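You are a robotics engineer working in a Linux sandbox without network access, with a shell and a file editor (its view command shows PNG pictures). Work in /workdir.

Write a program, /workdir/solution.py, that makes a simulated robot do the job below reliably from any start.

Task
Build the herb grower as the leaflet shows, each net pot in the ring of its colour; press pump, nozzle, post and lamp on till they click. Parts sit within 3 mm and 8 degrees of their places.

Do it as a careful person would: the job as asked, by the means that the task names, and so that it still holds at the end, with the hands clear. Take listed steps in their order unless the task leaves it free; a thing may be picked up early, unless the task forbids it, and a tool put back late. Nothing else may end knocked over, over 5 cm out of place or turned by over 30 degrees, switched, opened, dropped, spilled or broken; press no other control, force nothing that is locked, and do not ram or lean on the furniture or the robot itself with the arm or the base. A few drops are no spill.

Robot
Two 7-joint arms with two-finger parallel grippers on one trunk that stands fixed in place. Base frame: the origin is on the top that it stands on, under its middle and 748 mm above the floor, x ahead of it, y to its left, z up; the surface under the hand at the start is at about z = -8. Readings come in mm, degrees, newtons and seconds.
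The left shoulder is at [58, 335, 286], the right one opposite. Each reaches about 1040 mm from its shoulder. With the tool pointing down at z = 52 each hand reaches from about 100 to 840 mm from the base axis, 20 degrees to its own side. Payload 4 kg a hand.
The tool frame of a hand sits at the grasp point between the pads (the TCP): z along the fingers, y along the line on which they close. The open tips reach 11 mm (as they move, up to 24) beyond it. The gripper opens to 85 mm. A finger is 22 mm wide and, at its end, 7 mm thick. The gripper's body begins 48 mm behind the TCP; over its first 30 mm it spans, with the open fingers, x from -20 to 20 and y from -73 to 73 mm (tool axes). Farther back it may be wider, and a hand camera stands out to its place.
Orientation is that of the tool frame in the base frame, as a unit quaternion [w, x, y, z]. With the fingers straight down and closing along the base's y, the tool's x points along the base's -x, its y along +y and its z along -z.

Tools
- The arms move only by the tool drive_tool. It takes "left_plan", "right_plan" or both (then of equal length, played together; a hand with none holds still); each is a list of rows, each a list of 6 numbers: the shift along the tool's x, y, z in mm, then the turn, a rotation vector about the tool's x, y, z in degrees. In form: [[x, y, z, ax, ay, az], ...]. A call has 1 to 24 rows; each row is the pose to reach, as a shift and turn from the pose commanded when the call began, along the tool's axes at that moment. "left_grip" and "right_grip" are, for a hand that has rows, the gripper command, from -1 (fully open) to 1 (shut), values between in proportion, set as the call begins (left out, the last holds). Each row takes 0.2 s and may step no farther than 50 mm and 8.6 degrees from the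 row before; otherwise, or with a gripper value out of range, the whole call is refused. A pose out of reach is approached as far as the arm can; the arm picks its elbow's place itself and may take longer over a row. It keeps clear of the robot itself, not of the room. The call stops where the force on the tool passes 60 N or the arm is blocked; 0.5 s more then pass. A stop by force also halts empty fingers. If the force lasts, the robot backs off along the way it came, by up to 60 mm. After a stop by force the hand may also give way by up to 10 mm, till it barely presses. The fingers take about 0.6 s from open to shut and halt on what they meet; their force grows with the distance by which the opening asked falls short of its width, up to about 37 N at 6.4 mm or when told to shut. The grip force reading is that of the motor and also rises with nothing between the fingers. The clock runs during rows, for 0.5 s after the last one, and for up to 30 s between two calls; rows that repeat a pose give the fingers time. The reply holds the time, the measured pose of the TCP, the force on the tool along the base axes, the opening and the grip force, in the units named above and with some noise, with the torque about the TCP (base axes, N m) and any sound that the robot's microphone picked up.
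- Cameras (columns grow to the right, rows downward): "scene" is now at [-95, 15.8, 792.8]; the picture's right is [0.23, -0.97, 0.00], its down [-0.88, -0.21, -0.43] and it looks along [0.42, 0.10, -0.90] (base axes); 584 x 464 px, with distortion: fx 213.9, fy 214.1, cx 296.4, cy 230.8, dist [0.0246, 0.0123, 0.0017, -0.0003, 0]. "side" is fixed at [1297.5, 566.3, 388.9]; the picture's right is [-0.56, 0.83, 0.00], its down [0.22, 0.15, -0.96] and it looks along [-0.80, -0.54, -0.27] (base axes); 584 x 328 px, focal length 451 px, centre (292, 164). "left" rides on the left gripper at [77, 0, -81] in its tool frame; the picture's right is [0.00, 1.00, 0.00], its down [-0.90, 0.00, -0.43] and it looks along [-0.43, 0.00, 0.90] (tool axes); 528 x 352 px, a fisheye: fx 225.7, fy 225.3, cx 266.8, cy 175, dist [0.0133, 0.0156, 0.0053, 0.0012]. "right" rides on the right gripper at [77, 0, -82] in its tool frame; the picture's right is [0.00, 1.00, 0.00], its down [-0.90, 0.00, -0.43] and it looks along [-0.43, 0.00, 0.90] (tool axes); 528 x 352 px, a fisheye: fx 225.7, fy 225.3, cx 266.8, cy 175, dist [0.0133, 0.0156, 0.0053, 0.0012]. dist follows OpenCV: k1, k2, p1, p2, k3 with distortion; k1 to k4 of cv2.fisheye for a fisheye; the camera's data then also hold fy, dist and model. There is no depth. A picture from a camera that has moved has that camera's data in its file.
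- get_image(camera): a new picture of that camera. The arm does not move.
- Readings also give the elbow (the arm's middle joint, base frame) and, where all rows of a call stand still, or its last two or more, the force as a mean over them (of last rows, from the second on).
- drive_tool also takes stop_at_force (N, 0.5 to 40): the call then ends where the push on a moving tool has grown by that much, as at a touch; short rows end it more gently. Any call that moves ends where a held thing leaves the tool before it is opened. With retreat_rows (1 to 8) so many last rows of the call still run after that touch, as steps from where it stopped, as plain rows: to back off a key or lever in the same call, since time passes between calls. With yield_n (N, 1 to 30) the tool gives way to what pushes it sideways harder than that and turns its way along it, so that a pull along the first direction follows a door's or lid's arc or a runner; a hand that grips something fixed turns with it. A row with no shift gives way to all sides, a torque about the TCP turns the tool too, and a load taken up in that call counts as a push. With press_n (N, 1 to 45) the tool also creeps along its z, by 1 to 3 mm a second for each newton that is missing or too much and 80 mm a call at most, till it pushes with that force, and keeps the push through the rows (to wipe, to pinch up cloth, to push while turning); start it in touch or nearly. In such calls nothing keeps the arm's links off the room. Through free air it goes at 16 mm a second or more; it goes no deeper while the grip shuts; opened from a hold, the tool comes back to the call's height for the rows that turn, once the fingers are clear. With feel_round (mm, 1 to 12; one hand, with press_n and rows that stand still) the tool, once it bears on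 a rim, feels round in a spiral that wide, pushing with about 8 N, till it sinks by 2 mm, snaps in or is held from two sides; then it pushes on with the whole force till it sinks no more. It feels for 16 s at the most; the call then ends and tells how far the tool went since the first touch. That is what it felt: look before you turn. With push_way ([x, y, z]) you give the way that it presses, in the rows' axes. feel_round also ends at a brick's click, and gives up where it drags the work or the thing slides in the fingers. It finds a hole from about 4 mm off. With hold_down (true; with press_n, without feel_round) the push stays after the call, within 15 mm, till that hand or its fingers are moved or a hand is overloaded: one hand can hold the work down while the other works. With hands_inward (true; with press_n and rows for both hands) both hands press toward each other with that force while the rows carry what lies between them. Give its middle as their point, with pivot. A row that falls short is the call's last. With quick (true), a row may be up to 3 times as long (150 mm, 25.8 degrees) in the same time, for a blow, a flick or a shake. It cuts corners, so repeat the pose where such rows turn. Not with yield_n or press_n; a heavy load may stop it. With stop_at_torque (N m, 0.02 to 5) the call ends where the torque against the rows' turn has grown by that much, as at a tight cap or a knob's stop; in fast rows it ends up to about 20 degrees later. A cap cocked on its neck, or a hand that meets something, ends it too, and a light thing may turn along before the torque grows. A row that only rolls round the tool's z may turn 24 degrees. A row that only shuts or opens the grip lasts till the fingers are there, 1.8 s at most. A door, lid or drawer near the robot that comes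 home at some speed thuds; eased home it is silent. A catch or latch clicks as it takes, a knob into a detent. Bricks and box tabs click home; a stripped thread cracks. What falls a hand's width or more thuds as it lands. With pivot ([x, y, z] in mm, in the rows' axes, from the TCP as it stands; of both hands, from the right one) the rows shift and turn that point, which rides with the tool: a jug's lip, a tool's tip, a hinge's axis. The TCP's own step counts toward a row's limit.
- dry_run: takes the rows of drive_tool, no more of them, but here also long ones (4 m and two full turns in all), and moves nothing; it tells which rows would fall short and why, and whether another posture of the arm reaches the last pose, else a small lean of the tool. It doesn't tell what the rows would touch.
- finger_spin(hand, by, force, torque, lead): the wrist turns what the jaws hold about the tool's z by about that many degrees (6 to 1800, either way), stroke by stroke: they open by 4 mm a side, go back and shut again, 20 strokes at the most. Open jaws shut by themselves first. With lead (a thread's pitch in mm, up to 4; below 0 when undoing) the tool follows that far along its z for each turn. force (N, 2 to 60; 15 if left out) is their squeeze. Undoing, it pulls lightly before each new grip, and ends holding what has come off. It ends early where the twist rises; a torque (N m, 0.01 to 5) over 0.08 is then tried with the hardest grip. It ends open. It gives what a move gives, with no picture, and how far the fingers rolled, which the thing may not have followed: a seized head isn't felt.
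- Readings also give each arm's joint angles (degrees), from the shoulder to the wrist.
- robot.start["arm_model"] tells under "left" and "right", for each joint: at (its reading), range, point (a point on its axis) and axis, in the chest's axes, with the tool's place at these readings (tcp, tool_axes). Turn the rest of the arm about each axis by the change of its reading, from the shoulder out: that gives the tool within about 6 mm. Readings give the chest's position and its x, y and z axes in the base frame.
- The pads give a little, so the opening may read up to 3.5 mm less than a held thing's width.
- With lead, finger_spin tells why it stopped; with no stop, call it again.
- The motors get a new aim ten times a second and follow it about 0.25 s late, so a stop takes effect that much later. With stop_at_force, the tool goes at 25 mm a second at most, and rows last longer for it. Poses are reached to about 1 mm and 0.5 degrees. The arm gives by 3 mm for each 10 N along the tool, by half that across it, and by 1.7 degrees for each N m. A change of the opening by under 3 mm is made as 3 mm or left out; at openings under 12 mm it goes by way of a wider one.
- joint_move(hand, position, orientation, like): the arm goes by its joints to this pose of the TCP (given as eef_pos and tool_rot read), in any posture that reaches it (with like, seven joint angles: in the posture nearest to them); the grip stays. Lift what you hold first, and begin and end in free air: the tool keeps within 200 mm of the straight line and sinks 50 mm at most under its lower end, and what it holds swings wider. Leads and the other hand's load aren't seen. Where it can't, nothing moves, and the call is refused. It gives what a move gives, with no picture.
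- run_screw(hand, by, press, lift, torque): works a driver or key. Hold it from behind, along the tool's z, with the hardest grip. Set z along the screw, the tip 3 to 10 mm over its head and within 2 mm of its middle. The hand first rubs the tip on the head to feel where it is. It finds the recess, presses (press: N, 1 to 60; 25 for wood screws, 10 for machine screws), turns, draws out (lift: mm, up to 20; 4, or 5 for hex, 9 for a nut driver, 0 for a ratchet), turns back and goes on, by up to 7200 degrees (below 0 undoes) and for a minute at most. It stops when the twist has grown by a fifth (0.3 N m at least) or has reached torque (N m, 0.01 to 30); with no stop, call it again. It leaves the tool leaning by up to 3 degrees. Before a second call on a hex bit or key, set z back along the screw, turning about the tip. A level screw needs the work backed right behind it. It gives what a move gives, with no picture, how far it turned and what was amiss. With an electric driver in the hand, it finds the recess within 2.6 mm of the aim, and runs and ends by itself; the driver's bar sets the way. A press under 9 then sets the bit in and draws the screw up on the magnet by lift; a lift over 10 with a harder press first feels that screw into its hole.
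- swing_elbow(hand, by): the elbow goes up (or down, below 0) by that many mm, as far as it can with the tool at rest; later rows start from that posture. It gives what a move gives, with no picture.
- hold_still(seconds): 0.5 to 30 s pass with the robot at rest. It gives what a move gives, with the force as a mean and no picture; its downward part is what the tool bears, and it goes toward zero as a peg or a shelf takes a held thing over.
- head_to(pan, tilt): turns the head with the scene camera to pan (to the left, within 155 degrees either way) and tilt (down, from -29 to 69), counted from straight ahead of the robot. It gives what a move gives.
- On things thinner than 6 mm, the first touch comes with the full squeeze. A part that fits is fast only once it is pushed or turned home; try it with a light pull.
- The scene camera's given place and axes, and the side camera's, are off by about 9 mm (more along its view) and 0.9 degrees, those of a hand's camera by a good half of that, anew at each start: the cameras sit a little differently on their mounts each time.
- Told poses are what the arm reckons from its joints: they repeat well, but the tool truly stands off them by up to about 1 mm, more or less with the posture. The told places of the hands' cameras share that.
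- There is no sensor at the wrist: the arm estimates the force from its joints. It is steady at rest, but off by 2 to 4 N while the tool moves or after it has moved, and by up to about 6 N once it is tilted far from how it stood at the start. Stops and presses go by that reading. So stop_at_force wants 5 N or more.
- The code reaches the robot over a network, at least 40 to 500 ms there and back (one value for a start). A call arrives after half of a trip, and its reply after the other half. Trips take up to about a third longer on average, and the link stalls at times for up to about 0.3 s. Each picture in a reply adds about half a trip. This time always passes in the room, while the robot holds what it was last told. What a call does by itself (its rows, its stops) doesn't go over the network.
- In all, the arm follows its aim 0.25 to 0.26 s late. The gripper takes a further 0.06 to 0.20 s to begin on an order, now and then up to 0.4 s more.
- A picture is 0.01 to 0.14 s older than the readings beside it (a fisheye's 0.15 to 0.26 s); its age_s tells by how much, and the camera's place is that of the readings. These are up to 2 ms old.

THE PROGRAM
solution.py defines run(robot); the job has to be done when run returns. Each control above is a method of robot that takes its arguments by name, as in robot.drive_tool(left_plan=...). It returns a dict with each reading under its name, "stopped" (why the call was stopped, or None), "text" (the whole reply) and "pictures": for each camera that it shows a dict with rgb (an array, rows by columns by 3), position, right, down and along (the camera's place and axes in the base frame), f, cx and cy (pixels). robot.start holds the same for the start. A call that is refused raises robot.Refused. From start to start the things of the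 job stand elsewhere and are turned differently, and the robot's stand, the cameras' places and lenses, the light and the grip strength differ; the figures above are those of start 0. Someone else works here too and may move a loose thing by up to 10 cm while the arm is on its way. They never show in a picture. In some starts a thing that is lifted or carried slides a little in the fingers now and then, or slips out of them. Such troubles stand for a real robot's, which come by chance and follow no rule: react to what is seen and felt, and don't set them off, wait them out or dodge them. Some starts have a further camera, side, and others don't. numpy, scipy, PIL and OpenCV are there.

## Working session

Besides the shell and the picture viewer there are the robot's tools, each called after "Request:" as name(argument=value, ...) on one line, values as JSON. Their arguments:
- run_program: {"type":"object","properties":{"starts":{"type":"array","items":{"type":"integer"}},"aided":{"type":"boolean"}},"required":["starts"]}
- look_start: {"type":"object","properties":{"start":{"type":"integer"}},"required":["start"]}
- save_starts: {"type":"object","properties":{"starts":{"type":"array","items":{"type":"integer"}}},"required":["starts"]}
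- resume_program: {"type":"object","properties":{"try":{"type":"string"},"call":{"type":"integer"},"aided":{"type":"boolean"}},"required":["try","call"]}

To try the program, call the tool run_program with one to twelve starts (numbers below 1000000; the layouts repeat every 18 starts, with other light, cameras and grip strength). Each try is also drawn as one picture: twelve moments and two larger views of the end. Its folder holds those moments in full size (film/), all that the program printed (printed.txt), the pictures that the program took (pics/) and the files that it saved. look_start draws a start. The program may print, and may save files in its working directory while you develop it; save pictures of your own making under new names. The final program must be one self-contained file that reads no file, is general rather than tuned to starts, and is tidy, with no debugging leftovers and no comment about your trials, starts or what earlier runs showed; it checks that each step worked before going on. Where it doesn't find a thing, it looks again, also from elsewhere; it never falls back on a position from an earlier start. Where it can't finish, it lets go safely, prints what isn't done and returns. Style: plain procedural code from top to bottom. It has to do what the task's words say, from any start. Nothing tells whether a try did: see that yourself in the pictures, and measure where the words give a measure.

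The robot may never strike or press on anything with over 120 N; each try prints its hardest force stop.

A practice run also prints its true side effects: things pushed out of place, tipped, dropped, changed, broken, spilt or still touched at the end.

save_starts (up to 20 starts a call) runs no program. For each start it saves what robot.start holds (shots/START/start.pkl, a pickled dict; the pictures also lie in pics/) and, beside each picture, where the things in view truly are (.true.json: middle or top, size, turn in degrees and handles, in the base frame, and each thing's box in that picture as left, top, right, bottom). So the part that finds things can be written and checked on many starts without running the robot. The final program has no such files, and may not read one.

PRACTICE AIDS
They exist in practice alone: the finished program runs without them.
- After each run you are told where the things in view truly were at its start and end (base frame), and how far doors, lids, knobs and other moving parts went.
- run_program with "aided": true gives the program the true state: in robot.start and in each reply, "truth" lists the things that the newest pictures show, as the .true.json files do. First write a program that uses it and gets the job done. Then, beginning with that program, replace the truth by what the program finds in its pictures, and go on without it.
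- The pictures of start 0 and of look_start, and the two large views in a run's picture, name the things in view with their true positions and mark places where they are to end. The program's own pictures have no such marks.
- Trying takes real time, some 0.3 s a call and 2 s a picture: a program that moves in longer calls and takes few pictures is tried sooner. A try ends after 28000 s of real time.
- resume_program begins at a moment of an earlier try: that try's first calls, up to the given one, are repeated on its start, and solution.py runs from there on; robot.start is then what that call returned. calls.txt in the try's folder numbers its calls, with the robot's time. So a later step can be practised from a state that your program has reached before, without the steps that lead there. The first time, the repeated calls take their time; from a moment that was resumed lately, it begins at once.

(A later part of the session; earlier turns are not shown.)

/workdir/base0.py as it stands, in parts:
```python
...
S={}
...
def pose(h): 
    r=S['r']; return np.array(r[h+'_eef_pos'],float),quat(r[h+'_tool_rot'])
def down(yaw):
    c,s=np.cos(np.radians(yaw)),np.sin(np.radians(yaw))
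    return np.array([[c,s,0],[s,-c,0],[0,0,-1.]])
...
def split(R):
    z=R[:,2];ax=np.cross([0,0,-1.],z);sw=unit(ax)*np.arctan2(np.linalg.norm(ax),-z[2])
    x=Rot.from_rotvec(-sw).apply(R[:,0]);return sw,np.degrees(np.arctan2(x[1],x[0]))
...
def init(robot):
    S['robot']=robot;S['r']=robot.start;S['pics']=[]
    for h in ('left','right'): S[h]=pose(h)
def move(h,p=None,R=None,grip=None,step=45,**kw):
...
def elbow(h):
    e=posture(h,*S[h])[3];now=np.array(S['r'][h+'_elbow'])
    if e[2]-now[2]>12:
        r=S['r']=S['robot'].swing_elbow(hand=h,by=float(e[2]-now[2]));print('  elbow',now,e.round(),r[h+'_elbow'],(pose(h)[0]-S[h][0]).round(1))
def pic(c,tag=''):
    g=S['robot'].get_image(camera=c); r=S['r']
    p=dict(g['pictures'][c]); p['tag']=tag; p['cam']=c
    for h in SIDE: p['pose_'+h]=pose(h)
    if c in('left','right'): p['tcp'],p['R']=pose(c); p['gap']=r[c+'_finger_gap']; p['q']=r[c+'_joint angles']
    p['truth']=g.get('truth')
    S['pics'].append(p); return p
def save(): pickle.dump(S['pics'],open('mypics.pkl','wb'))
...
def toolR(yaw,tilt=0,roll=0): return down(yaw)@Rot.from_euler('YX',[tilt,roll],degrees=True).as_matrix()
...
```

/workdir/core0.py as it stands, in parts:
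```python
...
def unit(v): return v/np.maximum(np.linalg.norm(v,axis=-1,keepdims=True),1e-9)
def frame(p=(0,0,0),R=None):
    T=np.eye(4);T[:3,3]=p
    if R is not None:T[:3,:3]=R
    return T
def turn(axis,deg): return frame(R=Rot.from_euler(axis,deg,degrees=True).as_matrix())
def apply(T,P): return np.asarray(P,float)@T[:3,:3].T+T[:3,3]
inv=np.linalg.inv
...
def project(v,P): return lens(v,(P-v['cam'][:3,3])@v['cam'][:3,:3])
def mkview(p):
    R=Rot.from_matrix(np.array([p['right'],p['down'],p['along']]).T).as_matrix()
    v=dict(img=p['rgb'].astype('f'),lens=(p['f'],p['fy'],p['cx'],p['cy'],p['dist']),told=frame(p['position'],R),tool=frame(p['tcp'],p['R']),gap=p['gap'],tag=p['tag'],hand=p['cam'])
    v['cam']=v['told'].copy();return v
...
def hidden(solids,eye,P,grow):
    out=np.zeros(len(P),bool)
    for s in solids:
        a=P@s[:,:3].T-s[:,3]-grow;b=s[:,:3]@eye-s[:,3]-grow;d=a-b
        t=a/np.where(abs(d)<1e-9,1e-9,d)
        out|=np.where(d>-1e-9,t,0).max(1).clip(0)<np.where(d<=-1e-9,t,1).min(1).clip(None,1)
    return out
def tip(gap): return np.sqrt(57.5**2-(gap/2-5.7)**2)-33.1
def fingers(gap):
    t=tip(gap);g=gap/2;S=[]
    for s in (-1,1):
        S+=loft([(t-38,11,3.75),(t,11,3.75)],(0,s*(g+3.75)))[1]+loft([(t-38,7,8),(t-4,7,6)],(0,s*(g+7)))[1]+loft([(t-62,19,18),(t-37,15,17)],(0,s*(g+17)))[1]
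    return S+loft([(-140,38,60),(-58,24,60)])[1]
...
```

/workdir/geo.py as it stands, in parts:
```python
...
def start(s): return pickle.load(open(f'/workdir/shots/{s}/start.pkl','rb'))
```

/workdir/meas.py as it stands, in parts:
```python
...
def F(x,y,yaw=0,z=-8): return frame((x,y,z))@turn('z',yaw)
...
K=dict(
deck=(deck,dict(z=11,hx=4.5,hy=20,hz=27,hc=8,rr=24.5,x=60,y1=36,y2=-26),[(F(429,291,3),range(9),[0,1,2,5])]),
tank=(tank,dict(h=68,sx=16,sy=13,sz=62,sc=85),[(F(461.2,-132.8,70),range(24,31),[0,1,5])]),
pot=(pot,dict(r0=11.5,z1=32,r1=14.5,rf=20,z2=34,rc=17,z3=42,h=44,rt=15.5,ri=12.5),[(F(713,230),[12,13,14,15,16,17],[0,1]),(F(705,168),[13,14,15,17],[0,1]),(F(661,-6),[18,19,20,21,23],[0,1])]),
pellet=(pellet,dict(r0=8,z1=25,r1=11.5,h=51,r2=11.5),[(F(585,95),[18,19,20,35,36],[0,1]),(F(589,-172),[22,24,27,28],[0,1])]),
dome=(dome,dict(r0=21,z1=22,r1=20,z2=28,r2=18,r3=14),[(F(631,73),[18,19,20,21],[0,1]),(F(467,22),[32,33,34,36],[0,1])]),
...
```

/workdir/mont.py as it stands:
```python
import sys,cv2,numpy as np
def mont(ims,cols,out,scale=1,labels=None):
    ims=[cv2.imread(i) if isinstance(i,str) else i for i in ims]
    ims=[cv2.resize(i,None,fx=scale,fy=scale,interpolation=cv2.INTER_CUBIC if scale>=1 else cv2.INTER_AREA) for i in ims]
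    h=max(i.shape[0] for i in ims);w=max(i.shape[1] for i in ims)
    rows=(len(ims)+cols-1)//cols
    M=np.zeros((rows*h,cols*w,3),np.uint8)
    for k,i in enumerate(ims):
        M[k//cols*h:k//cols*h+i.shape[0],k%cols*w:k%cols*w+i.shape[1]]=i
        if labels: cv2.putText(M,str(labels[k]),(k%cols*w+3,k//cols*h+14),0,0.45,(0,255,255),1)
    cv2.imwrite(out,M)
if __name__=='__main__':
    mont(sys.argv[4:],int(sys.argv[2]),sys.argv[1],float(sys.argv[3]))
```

View /workdir/v/a.png

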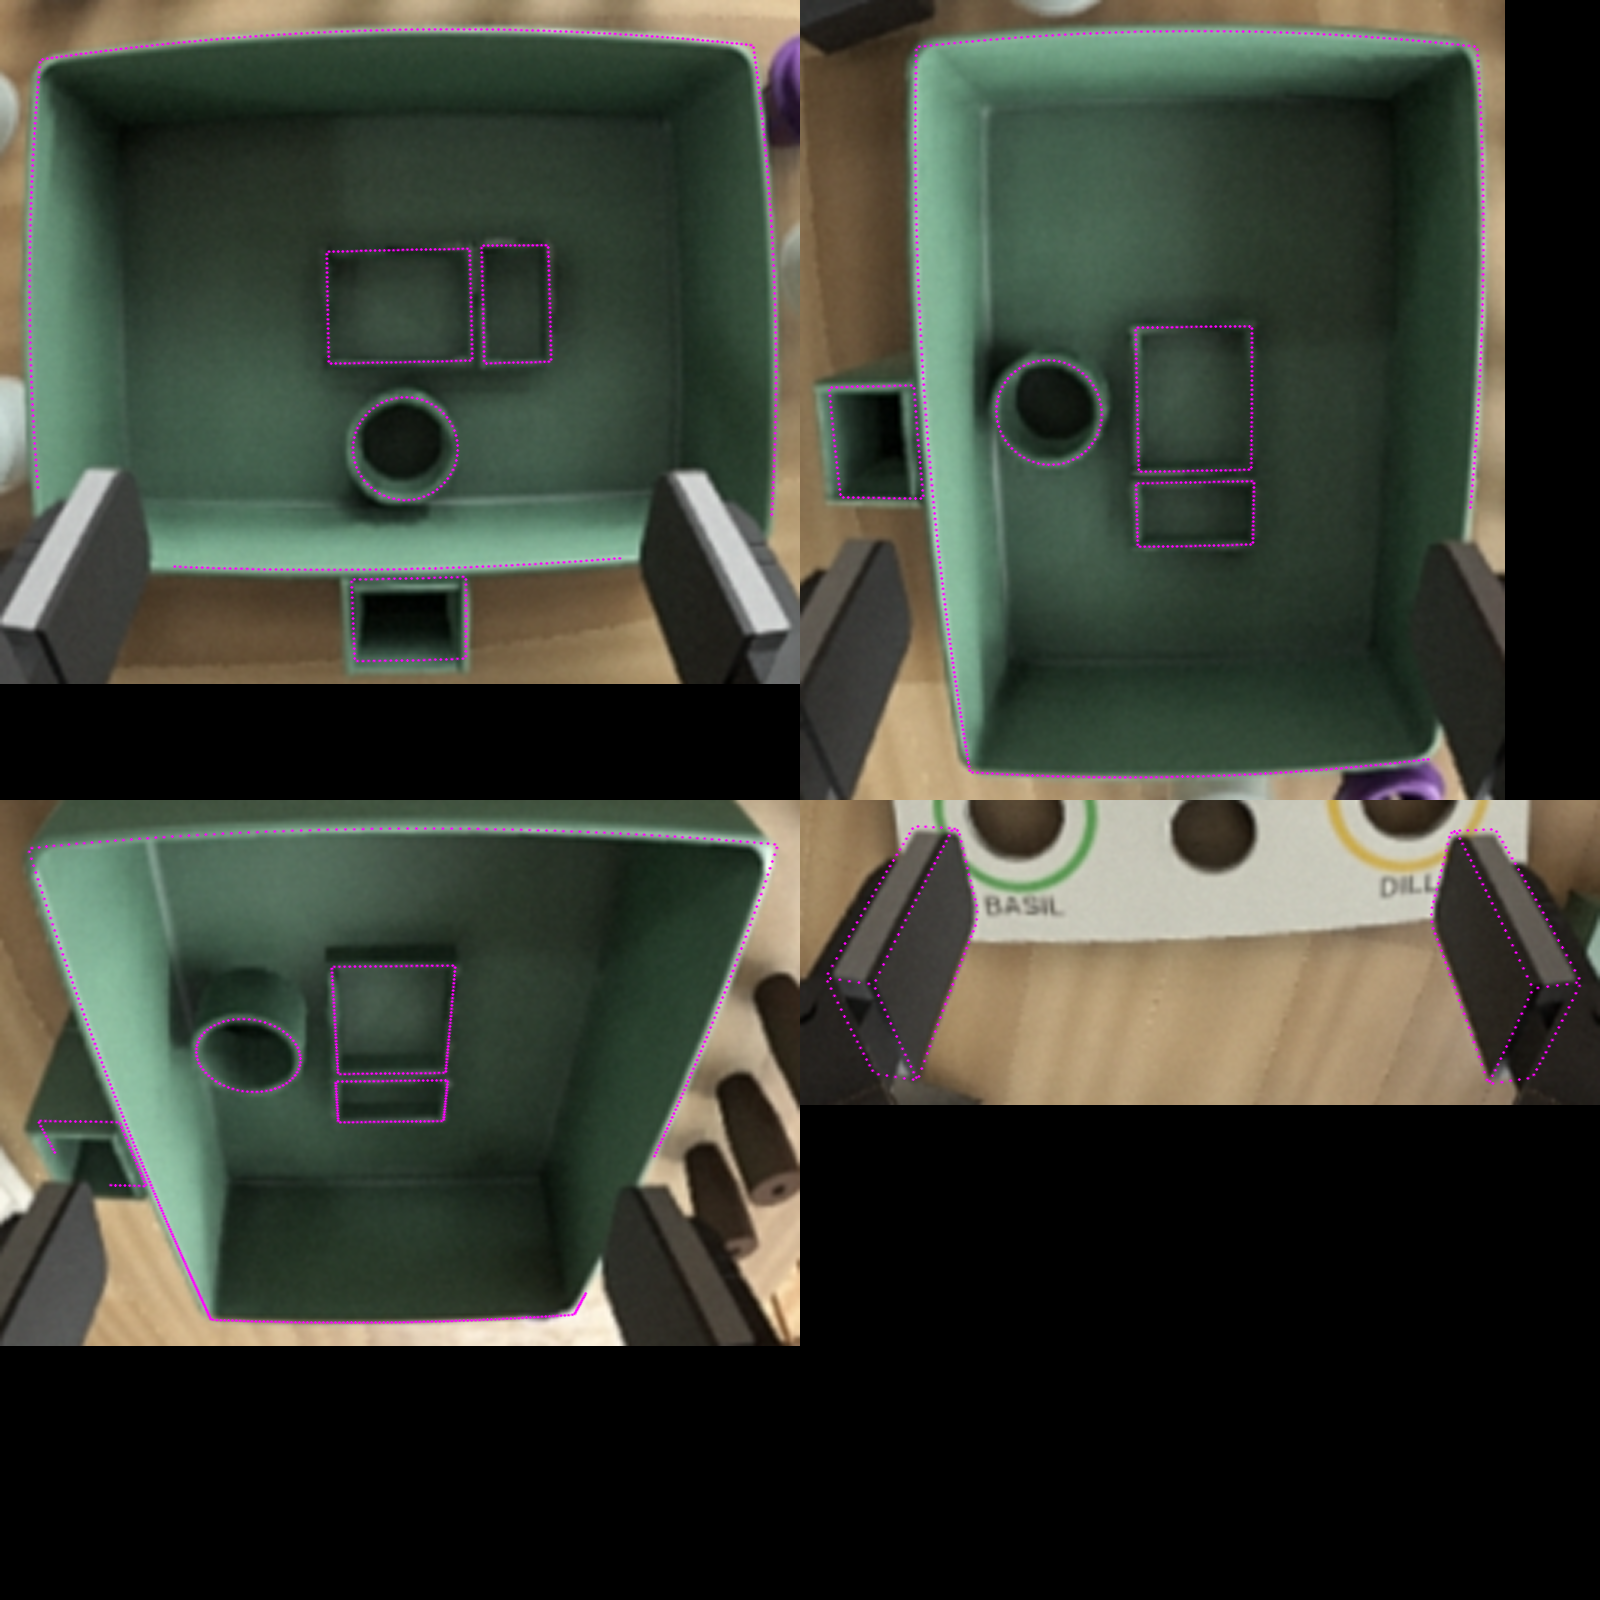

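View /workdir/v/b.png

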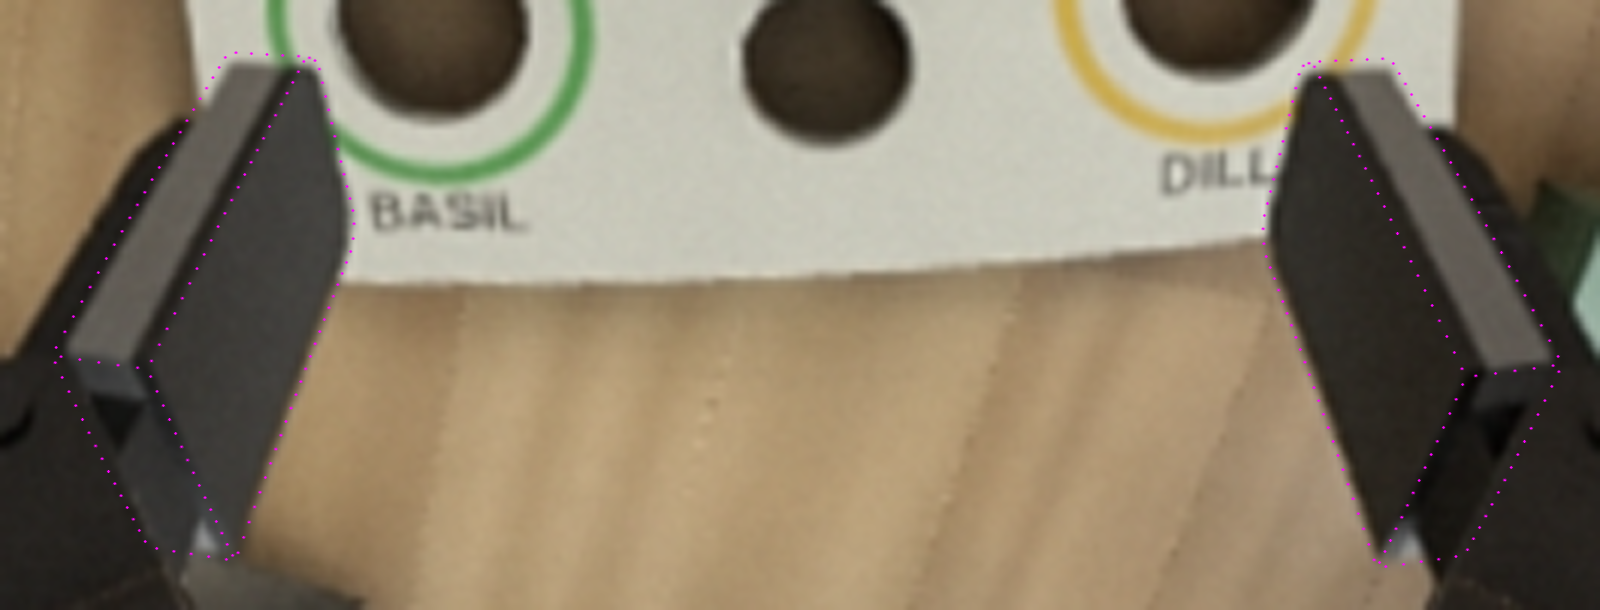

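```bash
cd /workdir
cat > t5.py <<'E'
from meas import *
import json
V,KK,E=pickle.load(open('data/meas.pkl','rb'))
for n in K:K[n]=(K[n][0],)+KK[n]
rows={}
def circ(r,z): a=np.arange(12)*np.pi/6;return np.c_[r*np.cos(a),r*np.sin(a),z+0*a]
PT={'tank':np.r_[circ(45,68),circ(25,68)]-[0,14,0],'block':np.r_[circ(4,28),circ(4,10)],'deck':np.array([[25,0,11],[-25,0,11],[25,50,11],[-25,-50,11],[92,0,11]]),'pot':np.r_[circ(14,40),circ(6,20)],'pellet':np.r_[circ(6,48),circ(5,25)],'dome':np.r_[circ(10,26),circ(14,10)],'float':circ(8,20)}
for s in list(range(37))+[54]:
    st=pickle.load(open(f'shots/{s}/start.pkl','rb'));t=json.load(open(f'shots/{s}/pics/000_scene.true.json'))['things']
    for h in('left','right'):
        p=dict(st['pictures'][h],tcp=st[h+'_eef_pos'],R=np.diag([-1.,1,-1]),gap=85,tag='',cam=h);v=mkview(p)
        def px(P):
            W=inv(v['tool']);uv=project(v,P);ok=(uv>5).all(1)&(uv<[523,347]).all(1)&(np.hypot(*(uv-v['lens'][2:4]).T)<225)&~hidden(fingers(85),apply(W,v['cam'][:3,3]),apply(W,P),3)
            ok&=unit(v['cam'][:3,3]-P)[:,2]>.7
            u=uv[ok].round().astype(int);return v['img'][u[:,1],u[:,0]]
        z=t[0]['foot_top_z'][0];Tt=F(*t[0]['centre'][:2],t[0]['yaw'],z)
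        w=px(apply(Tt,np.c_[np.random.uniform(-300,500,3000),np.random.uniform(-180,120,3000),np.zeros(3000)]))
        w=w[(w[:,0]>w[:,1]*1.05)&(w[:,1]>w[:,2]*1.05)];ref=np.median(w,0)
        rows.setdefault('ref',[]).append(ref[None]);g=np.array([165,133,100])/ref
        w=px(apply(Tt,np.c_[np.random.choice([-1,1],300)*np.random.uniform(440,500,300)+130,np.random.uniform(-180,0,300),np.zeros(300)]))
        rows.setdefault('wood',[]).append(w*g)
        for x in t:
            k=x['name'].split()[-1];rows.setdefault(x['name'].split()[0] if k=='pot' else k,[]).append(px(apply(F(*x['centre'][:2],x['yaw'],z),PT[k]))*g)
        if s%18==0:
            for k,P in [('noz',circ(8,22)),('cap',circ(9,19)),('pump',circ(8,15)),('post',np.c_[np.zeros(16),np.full(16,9),np.arange(10,170,10)])]:
                rows.setdefault(k,[]).append(px(apply(K[k][2][0][0],P)+[0,0,z+8])*g)
print(np.percentile(np.concatenate(rows.pop('ref')),[0,10,50,90,100],axis=0))
im=np.zeros((900,1800,3),np.uint8)+255
for j,(k,r) in enumerate(rows.items()):
    r=np.concatenate(r);hsv=cv2.cvtColor(r[None].astype('f'),cv2.COLOR_RGB2HSV)[0];hsv[:,0]=(hsv[:,0]+40)%360-40
    print(k,len(r),*[np.percentile(hsv[:,i],[3,20,50,80,97]).round(2 if i==1 else 0) for i in range(3)])
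E
python3 t5.py
```

```text
[[nan nan nan]
 [nan nan nan]
 [nan nan nan]
 [nan nan nan]
 [nan nan nan]]
wood 7251 [27. 28. 30. 32. 34.] [0.31 0.35 0.38 0.41 0.44] [173. 188. 201. 216. 234.]
tank 1240 [101. 112. 124. 134. 143.] [0.16 0.2  0.23 0.27 0.35] [34. 49. 62. 76. 95.]
block 761 [ 28. 215. 216. 217. 224.] [0.21 0.48 0.54 0.58 0.66] [ 48.  64. 186. 233. 251.]
float 581 [15. 28. 32. 37. 44.] [0.05 0.08 0.13 0.19 0.41] [106. 159. 192. 215. 254.]
deck 206 [22. 30. 35. 39. 47.] [0.06 0.07 0.09 0.12 0.15] [188. 219. 230. 240. 254.]
green 682 [ 38.  93. 108. 112. 116.] [0.32 0.41 0.48 0.63 0.95] [ 31.  74. 117. 158. 193.]
pellet 3565 [18. 21. 24. 27. 35.] [0.28 0.34 0.4  0.52 0.65] [ 35.  48.  84. 113. 173.]
dome 5382 [ 29.  44.  74. 141. 196.] [0.02 0.04 0.06 0.13 0.27] [116. 148. 184. 213. 260.]
yellow 799 [32. 40. 42. 44. 45.] [0.43 0.62 0.76 0.96 1.  ] [ 53. 106. 156. 207. 244.]
purple 824 [-28. 278. 287. 298. 312.] [0.19 0.28 0.42 0.52 0.78] [ 25.  49.  93. 148. 186.]
red 750 [ 2.  4.  6.  7. 21.] [0.29 0.47 0.67 0.79 0.97] [ 59. 114. 146. 197. 243.]
noz 41 [23. 25. 26. 27. 28.] [0.22 0.26 0.67 0.74 0.76] [ 94. 189. 235. 264. 273.]
cap 56 [-34. -14.  18.  28. 292.] [0.01 0.04 0.09 0.29 0.45] [ 30.  54.  59. 165. 194.]
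pump 96 [-36. -17.  20. 251. 318.] [0.01 0.02 0.04 0.07 0.14] [23. 50. 65. 79. 82.]
post 96 [-28.  -1.  15.  24. 306.] [0.03 0.04 0.06 0.08 0.13] [165. 199. 225. 246. 274.]
numpy/_core/fromnumeric.py:3860: RuntimeWarning: Mean of empty slice.
  return _methods._mean(a, axis=axis, dtype=dtype,
numpy/_core/_methods.py:136: RuntimeWarning: invalid value encountered in divide
  ret = um.true_divide(
```

```bash
cd /workdir; cat > exp1.py <<'E'
def tip(gap): return np.sqrt(57.5**2-(gap/2-5.7)**2)-33.1
def cmd(g): return float(np.clip(1-g/42.5,-1,1))
L='left'
KNOWN=set()
def show(tag):
    r=S['r'];extra={k:v for k,v in r.items() if k not in S['robot'].start and 'joints allow' not in k and k!='truth'}
    print(tag,r['clock'],r[L+'_eef_pos'],'F',r[L+'_force'],'gap',r[L+'_finger_gap'],r[L+'_finger_force'],extra)
def grip(g,tag=''):
    S['r']=S['robot'].drive_tool(left_plan=[[0]*6],left_grip=cmd(g));show('  grip %.1f %s'%(g,tag))
def at(p,R,w): return np.array(p,float)-R[:,2]*tip(w)
def goto(p,R,z=170,**kw):
    move(L,np.r_[S[L][0][:2],max(z,S[L][0][2])]);move(L,np.r_[p[:2],max(z,p[2])],R,**kw);elbow(L);move(L,p)
def pick(name,p,R,w,sq=4,z=170):
    print(name);q=at(p,R,w);goto(q+[0,0,45],R,z,grip=cmd(w+12));pic(L,name+' pre');move(L,q,step=15);show('  down');grip(w-sq);pic(L,name+' grip');move(L,q+[0,0,40],step=20)
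    S['r']=S['robot'].hold_still(seconds=.5);show('  lifted');pic(L,name+' lifted')
def put(name,p,R,w,above,z=170,press=0,over=2):
    q=at(p,R,w);goto(q+[0,0,above],R,z);S['r']=S['robot'].hold_still(seconds=.5);show('  above');pic(L,name+' above');pic('right',name+' above')
    move(L,q-[0,0,over],step=max(2.5,(above+over)/23),stop_at_force=7);show('  in');print('    dz',(pose(L)[0]-q).round(1))
    if press:
        for f in (15,30,45):
            S['r']=S['robot'].drive_tool(left_plan=[[0]*6]*6,press_n=f);S[L]=pose(L);show('  press %d'%f);print('    dz',(pose(L)[0]-q).round(1))
            if 'click' in S['r']['text']:break
    pic(L,name+' in');grip(w+10);move(L,S[L][0]-R[:,2]*45,step=15);pic(L,name+' done');pic('right',name+' done');save()
def tk(x,y,z):
    a=np.radians(70.2);return np.array([461.4+x*np.cos(a)-y*np.sin(a),-132.7+x*np.sin(a)+y*np.cos(a),z-8])
def run(robot):
    init(robot)
    move('right',[430,-480,330],down(60));move('right',[420,-400,250],toolR(-110,-10));move('right',[405,-345,130],toolR(-110,-35));elbow('right')
    move(L,[520,280,280],down(-120));elbow(L)
    c=np.array([403.8,36.5,8.]);R=toolR(-95.9,45);pick('pump',c+R[:,2]*7+[0,0,2],R,42)
    R=toolR(180,-45);R=toolR(150,-45);c=np.array([600,380,7.4]);put('pump',c+R[:,2]*7+toolR(150)[:,0]*2,R,42,15,z=120)
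    pick('pump2',[600,380,8],down(150),42,8);put('pump2',tk(0,0,19),down(-19.8),42,25,press=1)
    pick('noz',[621.3,-109.4,2],down(-20),28.2,8);put('noz',tk(0,0,44),down(-19.8),28.2,25,press=1)
    pick('filt',[687.3,109.2,10],down(-12.6),34,3);put('filt',tk(-37.5,0,21),down(-109.8),34,22)
    pick('float',[683.7,54.5,55],down(-12),7.4,7);put('float',tk(0,44,66),down(-19.8),7.4,35,z=200)
    pick('deck',[429.3,293,5.5],down(93.4),9.2,9,z=200);put('deck',tk(0,2,73.5),down(160.2-360),9.2,30,z=200)
    save()
E
cat base0.py exp1.py > solution.py; sed -i "s/pick('deck',\[429.3,293,5.5\],down(93.4)/pick('deck',[429.3,293,5.5],down(-86.6)/; s/down(160.2-360)/down(-19.8)/" solution.py exp1.py
```

```text
(no output)
```

Request:
run_program(starts=[0])

```text
start 0: the program ran to its end; ended at 189 s after 149 calls; force stops 0; side effects: none; picture: runs/007_start0/film.png
truly, at the start (base frame, mm): herb grower tank middle [448.0, -128.0, 26.0], turned 70.0 degrees; filter block middle [687.0, 109.0, 8.0], turned 168.0 degrees; level float middle [683.0, 55.0, 32.0], turned -76.0 degrees; planting deck middle [429.0, 291.0, 5.0], turned 3.0 degrees; green net pot middle [713.0, 230.0, 14.0], turned -18.0 degrees; peat pellet middle [589.0, -172.0, 17.0], turned -14.0 degrees; seedling dome middle [631.0, 73.0, 7.0], turned 76.0 degrees; yellow net pot middle [705.0, 168.0, 14.0], turned -21.0 degrees; peat pellet middle [585.0, 95.0, 17.0], turned 166.0 degrees; seedling dome middle [586.0, -3.0, 7.0], turned 166.0 degrees; purple net pot middle [479.0, -291.0, 14.0], turned -14.0 degrees; peat pellet middle [575.0, -220.0, 17.0], turned 99.0 degrees; seedling dome middle [419.0, -287.0, 7.0], turned 76.0 degrees; red net pot middle [661.0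, -6.0, 14.0], turned 0.0 degrees; peat pellet middle [561.0, -262.0, 17.0], turned 59.0 degrees; seedling dome middle [467.0, 22.0, 7.0], turned 152.0 degrees
truly, at the end (base frame, mm): herb grower tank middle [456.0, -138.0, 26.0], turned 70.0 degrees; filter block middle [435.0, -203.0, 5.0], turned -18.0 degrees; level float middle [422.0, -119.0, 58.0], turned -83.0 degrees; planting deck middle [463.0, -132.0, 71.0], turned 70.0 degrees; green net pot middle [713.0, 230.0, 14.0], turned -18.0 degrees; peat pellet middle [589.0, -172.0, 17.0], turned -14.0 degrees; seedling dome middle [631.0, 73.0, 7.0], turned 76.0 degrees; yellow net pot middle [707.0, 172.0, 14.0], turned -23.0 degrees; peat pellet middle [585.0, 95.0, 17.0], turned 166.0 degrees; seedling dome middle [586.0, -3.0, 7.0], turned 166.0 degrees; purple net pot middle [479.0, -291.0, 14.0], turned -14.0 degrees; peat pellet middle [575.0, -220.0, 17.0], turned 99.0 degrees; seedling dome middle [419.0, -287.0, 7.0], turned 76.0 degrees; red net pot middle [661.0, -6.0, 14.0], turned 0.0 degrees; peat pellet middle [561.0, -262.0, 17.0], turned 59.0 degrees; seedling dome middle [467.0, 22.0, 7.0], turned 152.0 degrees
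manded pose now lies on the row's line, as far along as the tool got"}
    dz [-2.5 -0.2 14.4]
  grip 44.0  138.1 [446.1, -168.1, 50.3] F [-1.8, -0.6, 2.6] gap 44.0 0.0 {'left_mean force': [-1.65, -0.85, 2.64], 'right_mean force': [-0.24, 2.07, 0.09]}
float
  down 147.1 [684.5, 54.4, 78.2] F [-1.7, -1.8, 2.0] gap 19.2 0.1 {}
  grip 0.4  148.2 [684.4, 54.5, 78.3] F [-1.4, -1.6, 1.9] gap 8.0 36.7 {'left_mean force': [-1.45, -1.56, 1.93], 'right_mean force': [-0.27, 2.15, 0.04]}
  lifted 150.9 [684.4, 54.8, 118.5] F [-1.4, -0.7, 1.0] gap 8.0 37.0 {'left_mean force': [-1.43, -0.72, 1.15], 'right_mean force': [-0.25, 2.15, 0.02]}
  above 156.8 [421.2, -117.6, 116.5] F [-0.7, -1.0, 0.8] gap 8.0 36.6 {'left_mean force': [-0.84, -0.97, 0.7], 'right_mean force': [-0.24, 2.14, 0.03]}
stopped stopped in row 8 (left hand): the force on the tool changed by as much as was asked; the commanded pose now lies on the row's line, as far along as the tool got []
  in 159.9 [420.6, -118.2, 103.9] F [-2.0, -1.2, 0.2] gap 8.0 36.5 {'stopped in row 8 (left hand)': "the force on the tool changed by as much as was asked; the commanded pose now lies on the row's line, as far along as the tool got"}
    dz [ 0.6 -0.4 21.5]
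  grip 17.4  161.7 [420.8, -118.2, 103.8] F [-2.1, -1.2, -0.1] gap 17.2 0.0 {'left_mean force': [-2.1, -1.26, 0.01], 'right_mean force': [-0.27, 2.17, 0.0]}
deck
  down 170.6 [427.7, 293.9, 31.4] F [-1.5, -0.6, 1.3] gap 21.2 0.0 {}
  grip 0.2  171.9 [428.0, 293.8, 31.4] F [-1.4, -1.0, 0.8] gap 10.0 36.7 {'left_mean force': [-1.5, -0.73, 1.1], 'right_mean force': [-0.27, 2.15, 0.03]}
  lifted 174.7 [428.5, 293.5, 71.3] F [-1.1, -1.1, -0.4] gap 10.0 36.8 {'left_mean force': [-1.16, -0.91, -0.35], 'right_mean force': [-0.27, 2.13, 0.07]}
  above 181.4 [459.7, -131.5, 120.0] F [-2.1, -0.7, 0.1] gap 10.0 36.8 {'left_mean force': [-2.03, -0.59, -0.03], 'right_mean force': [-0.35, 2.57, 0.36]}
stopped stopped in row 12 (left hand): the force on the tool changed by as much as was asked; the commanded pose now lies on the row's line, as far along as the tool got []
  in 185.1 [459.5, -131.8, 99.0] F [-1.4, -0.8, 1.0] gap 10.0 36.6 {'stopped in row 12 (left hand)': "the force on the tool changed by as much as was asked; the commanded pose now lies on the row's line, as far along as the tool got"}
    dz [-0.   0.2  9.1]
  grip 19.2  186.5 [459.8, -131.7, 99.1] F [-2.0, -0.3, 1.6] gap 19.2 0.0 {'left_mean force': [-1.75, -0.55, 1.34], 'right_mean force': [-0.36, 2.59, 0.37]}
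```

```bash
cd /workdir; sed -E "s/, 'right_mean force': \[[^]]*\]//; s/the commanded pose now lies on the row's line, as far along as the tool got//g; /^stopped stopped/d" runs/007_start0/printed.txt | head -50 | cut -c1-260; python3 -c "
import pickle,cv2
from mont import mont
P=pickle.load(open('runs/007_start0/mypics.pkl','rb'))
I=[i for i,p in enumerate(P) if p['tag'] in('pump pre','pump lifted','pump2 pre','pump2 above','pump2 done','noz above','noz done','deck above')][:12]
mont([P[i]['rgb'][:,:,::-1] for i in I],3,'v/b.png',1,[P[i]['tag'] for i in I])
"
```

```text
  elbow [ 165.1 -529.   642. ] [ 220. -433.  661.] [190.0, -483.1, 655.9] [ 0.2  0.2 -0.1]
pump
  elbow [306.1 467.2 599. ] [261. 294. 654.] [271.1, 345.0, 649.0] [-0.7  0.4 -0.7]
  down 22.9 [404.4, 47.4, 20.6] F [-3.6, -1.5, 2.2] gap 54.4 0.0 {}
  grip 38.0  24.2 [404.4, 47.6, 20.8] F [-3.4, -1.3, 2.0] gap 42.0 17.8 {'left_mean force': [-3.42, -1.49, 2.11]}
  lifted 26.8 [404.8, 47.8, 60.3] F [-2.0, -1.6, 1.2] gap 42.0 17.8 {'left_mean force': [-1.9, -1.66, 1.03]}
  above 39.4 [588.7, 386.2, 33.3] F [-1.9, -1.5, -0.2] gap 42.0 17.5 {'left_mean force': [-1.91, -1.5, -0.23]}
  in 42.4 [589.3, 386.3, 19.3] F [-3.4, -2.1, 2.4] gap 42.0 18.0 {'stopped in row 7 (left hand)': "the force on the tool changed by as much as was asked; "}
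    dz [ 0.4 -0.1  1.1]
  grip 52.0  43.9 [589.3, 386.2, 19.3] F [-3.2, -2.2, 2.3] gap 52.4 0.0 {'left_mean force': [-3.23, -2.24, 2.26]}
pump2
  elbow [341.  232.9 584.2] [319. 354. 617.] [324.9, 305.1, 612.0] [0.1 0.5 0.3]
  down 54.5 [599.9, 380.6, 30.7] F [-2.2, -1.8, 1.7] gap 55.3 0.1 {}
  grip 34.0  56.3 [599.8, 380.6, 30.7] F [-2.5, -1.9, 2.1] gap 42.0 35.8 {'left_mean force': [-2.39, -1.83, 1.93]}
  lifted 59.1 [599.9, 379.9, 70.7] F [-2.8, -1.3, 0.1] gap 42.0 36.3 {'left_mean force': [-2.75, -1.14, 0.01]}
  above 68.7 [461.6, -131.8, 58.2] F [-1.7, -1.2, -0.1] gap 42.0 36.4 {'left_mean force': [-1.73, -1.31, -0.02]}
  in 72.4 [461.7, -132.6, 35.8] F [-2.0, 0.1, 2.5] gap 42.0 35.9 {'stopped in row 11 (left hand)': "the force on the tool changed by as much as was asked; "}
    dz [0.3 0.1 2.5]
  press 15 74.3 [462.2, -133.3, 35.8] F [-5.2, 3.4, 15.5] gap 42.0 36.6 {'left_mean force': [-4.52, 2.56, 12.58]}
    dz [ 0.8 -0.6  2.5]
  press 30 76.3 [462.7, -133.9, 34.4] F [-7.3, 6.0, 28.9] gap 42.0 36.2 {'left_mean force': [-7.17, 5.58, 26.02], 'heard': 'snap'}
    dz [ 1.3 -1.2  1.1]
  press 45 78.2 [464.9, -136.0, 30.9] F [-8.7, 8.2, 42.0] gap 42.0 36.9 {'left_mean force': [-8.79, 7.86, 39.75]}
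    dz [ 3.5 -3.3 -2.4]
  grip 52.0  80.6 [464.6, -135.7, 30.8] F [-2.5, -1.4, 1.6] gap 52.0 0.1 {'left_mean force': [-2.52, -1.28, 1.75]}
noz
  down 89.8 [618.6, -108.5, 14.3] F [-12.1, 6.0, 27.9] gap 38.1 6.0 {}
  grip 20.2  91.9 [620.4, -109.7, 15.2] F [-7.0, 1.7, 26.1] gap 27.2 35.5 {'left_mean force': [-8.6, 2.85, 26.38]}
  lifted 94.7 [618.8, -107.2, 35.7] F [-2.3, -1.0, 0.5] gap 27.2 35.3 {'left_mean force': [-2.16, -0.89, 0.58]}
  elbow [313.1 126.  551.8] [264.  95. 569.] [309.1, 122.0, 552.9] [ -1.5   3.  -28.3]
  above 102.0 [460.0, -130.4, 62.6] F [-3.3, 1.1, 12.4] gap 27.2 34.8 {'left_mean force': [-3.39, 1.03, 12.38]}
  in 104.0 [459.9, -130.3, 62.6] F [-1.9, -1.4, 3.0] gap 27.2 35.7 {'stopped in row 3 (left hand)': "the force on the tool changed by as much as was asked; "}
    dz [-1.5  2.4  2.8]
  press 15 105.9 [459.7, -130.0, 62.6] F [-4.1, 2.8, 14.9] gap 27.2 34.5 {'left_mean force': [-3.61, 2.29, 12.9]}
    dz [-1.7  2.7  2.8]
  press 30 107.8 [460.9, -131.4, 62.4] F [-5.7, 5.3, 30.6] gap 27.2 35.4 {'left_mean force': [-5.59, 4.95, 27.8]}
    dz [-0.5  1.3  2.6]
  press 45 109.7 [463.4, -133.1, 54.2] F [-6.5, 5.3, 37.8] gap 27.2 35.8 {'left_mean force': [-6.94, 7.23, 38.28]}
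    dz [ 2.  -0.4 -5.6]
  grip 38.2  111.7 [463.3, -133.0, 53.7] F [-1.8, -1.1, 1.9] gap 38.8 0.1 {'left_mean force': [-1.93, -1.07, 2.21]}
filt
  elbow [411.  240.1 499.9] [393. 213. 516.] [410.0, 239.1, 501.0] [ -2.8   2.  -26.4]
  down 121.3 [683.5, 111.5, 14.6] F [-4.3, -2.6, 11.1] gap 46.1 1.4 {}
  grip 31.0  122.6 [683.2, 110.8, 15.3] F [-4.1, -2.8, 11.2] gap 34.0 18.6 {'left_mean force': [-3.83, -2.6, 11.19]}
  lifted 125.3 [682.3, 112.6, 46.8] F [-0.9, -1.0, 0.7] gap 34.0 18.3 {'left_mean force': [-0.93, -0.96, 0.55]}
  elbow [329.1 108.  522.1] [260.  73. 552.] [289.0, 82.0, 538.2] [ -2.4   1.6 -26.7]
  above 134.2 [447.3, -168.2, 50.5] F [-4.8, 2.9, 28.2] gap 34.0 18.0 {'left_mean force': [-4.94, 2.97, 28.07]}
  in 136.2 [446.2, -168.2, 50.7] F [-3.1, -0.6, 4.1] gap 34.0 18.2 {'stopped in row 3 (left hand)': "the force on the tool changed by as much as was asked; "}
    dz [-2.5 -0.2 14.4]
  grip 44.0  138.1 [446.1, -168.1, 50.3] F [-1.8, -0.6, 2.6] gap 44.0 0.0 {'left_mean force': [-1.65, -0.85, 2.64]}
```

View /workdir/v/b.png

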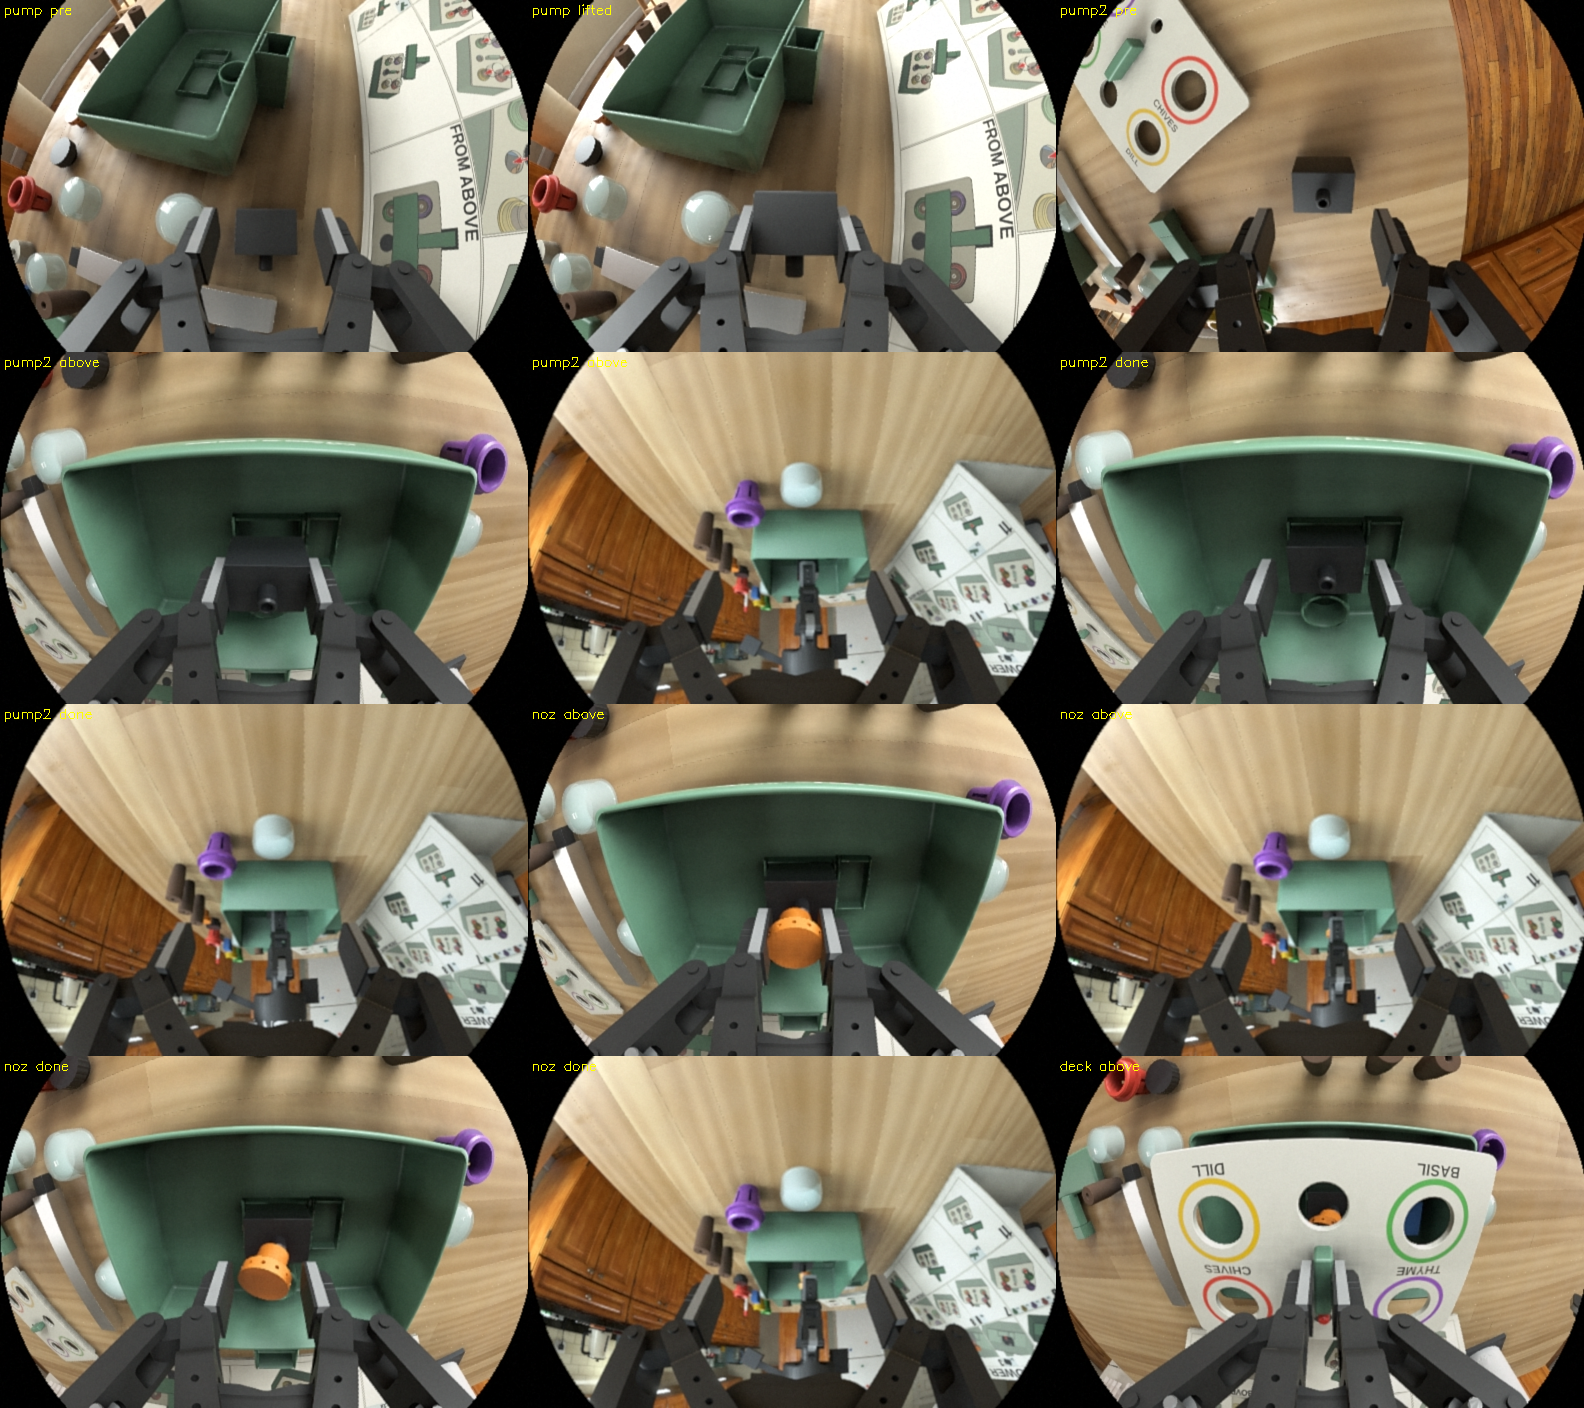

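```bash
cd /workdir; cp runs/007_start0/mypics.pkl data/exp1.pkl
cat > t6.py <<'E'
from core0 import *
from mont import mont
P=pickle.load(open('data/exp1.pkl','rb'))
for p in P:
    if p['tag'] in('pump2 in','pump2 done','noz pre') and p['cam']=='left':print(p['tag'],p['tcp'])
def ortho(v,T,xr,yr,s=3):
    u,w=np.meshgrid(np.arange(xr[0],xr[1],1/s),np.arange(yr[0],yr[1],1/s))
    Q=apply(T,np.stack([u,w,0*u],-1))
    im=cv2.remap(v['img'][:,:,::-1].copy(),project(v,Q).astype('f'),None,cv2.INTER_CUBIC).clip(0,255);im=(255*(im/255)**.7).astype(np.uint8)
    for x in range(-200,201,10):
        for y in range(-300,201,10):
            cv2.circle(im,(int((x-xr[0])*s),int((y-yr[0])*s)),2 if x%50==0 and y%50==0 else 0,(0,0,255) if x and y else (255,0,0),-1)
    return im
p=[p for p in P if p['tag']=='float done' and p['cam']=='right'][0]
a=ortho(mkview(p),frame(*p['pose_left'])@turn('x',90),(-120,130),(-200,40))
p=[p for p in P if p['tag']=='pump2 lifted'][0];v=mkview(p)
b=ortho(v,v['tool']@frame((7,0,0),np.array([[0,0,1],[1,0,0],[0,1,0]])),(-80,80),(-90,40),5)
p=[p for p in P if p['tag']=='deck lifted'][0];v=mkview(p)
c=ortho(v,v['tool']@frame((13,0,0),np.array([[0,0,1],[1,0,0],[0,1,0]])),(-80,80),(-90,40),5)
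mont([a,b,c],3,'v/a.png',.75)
E
python3 t6.py
```

```text
pump2 in [ 464.9 -136.    30.9]
pump2 done [ 461.9 -133.    47.7]
noz pre [ 618.9 -106.6   40.9]
```

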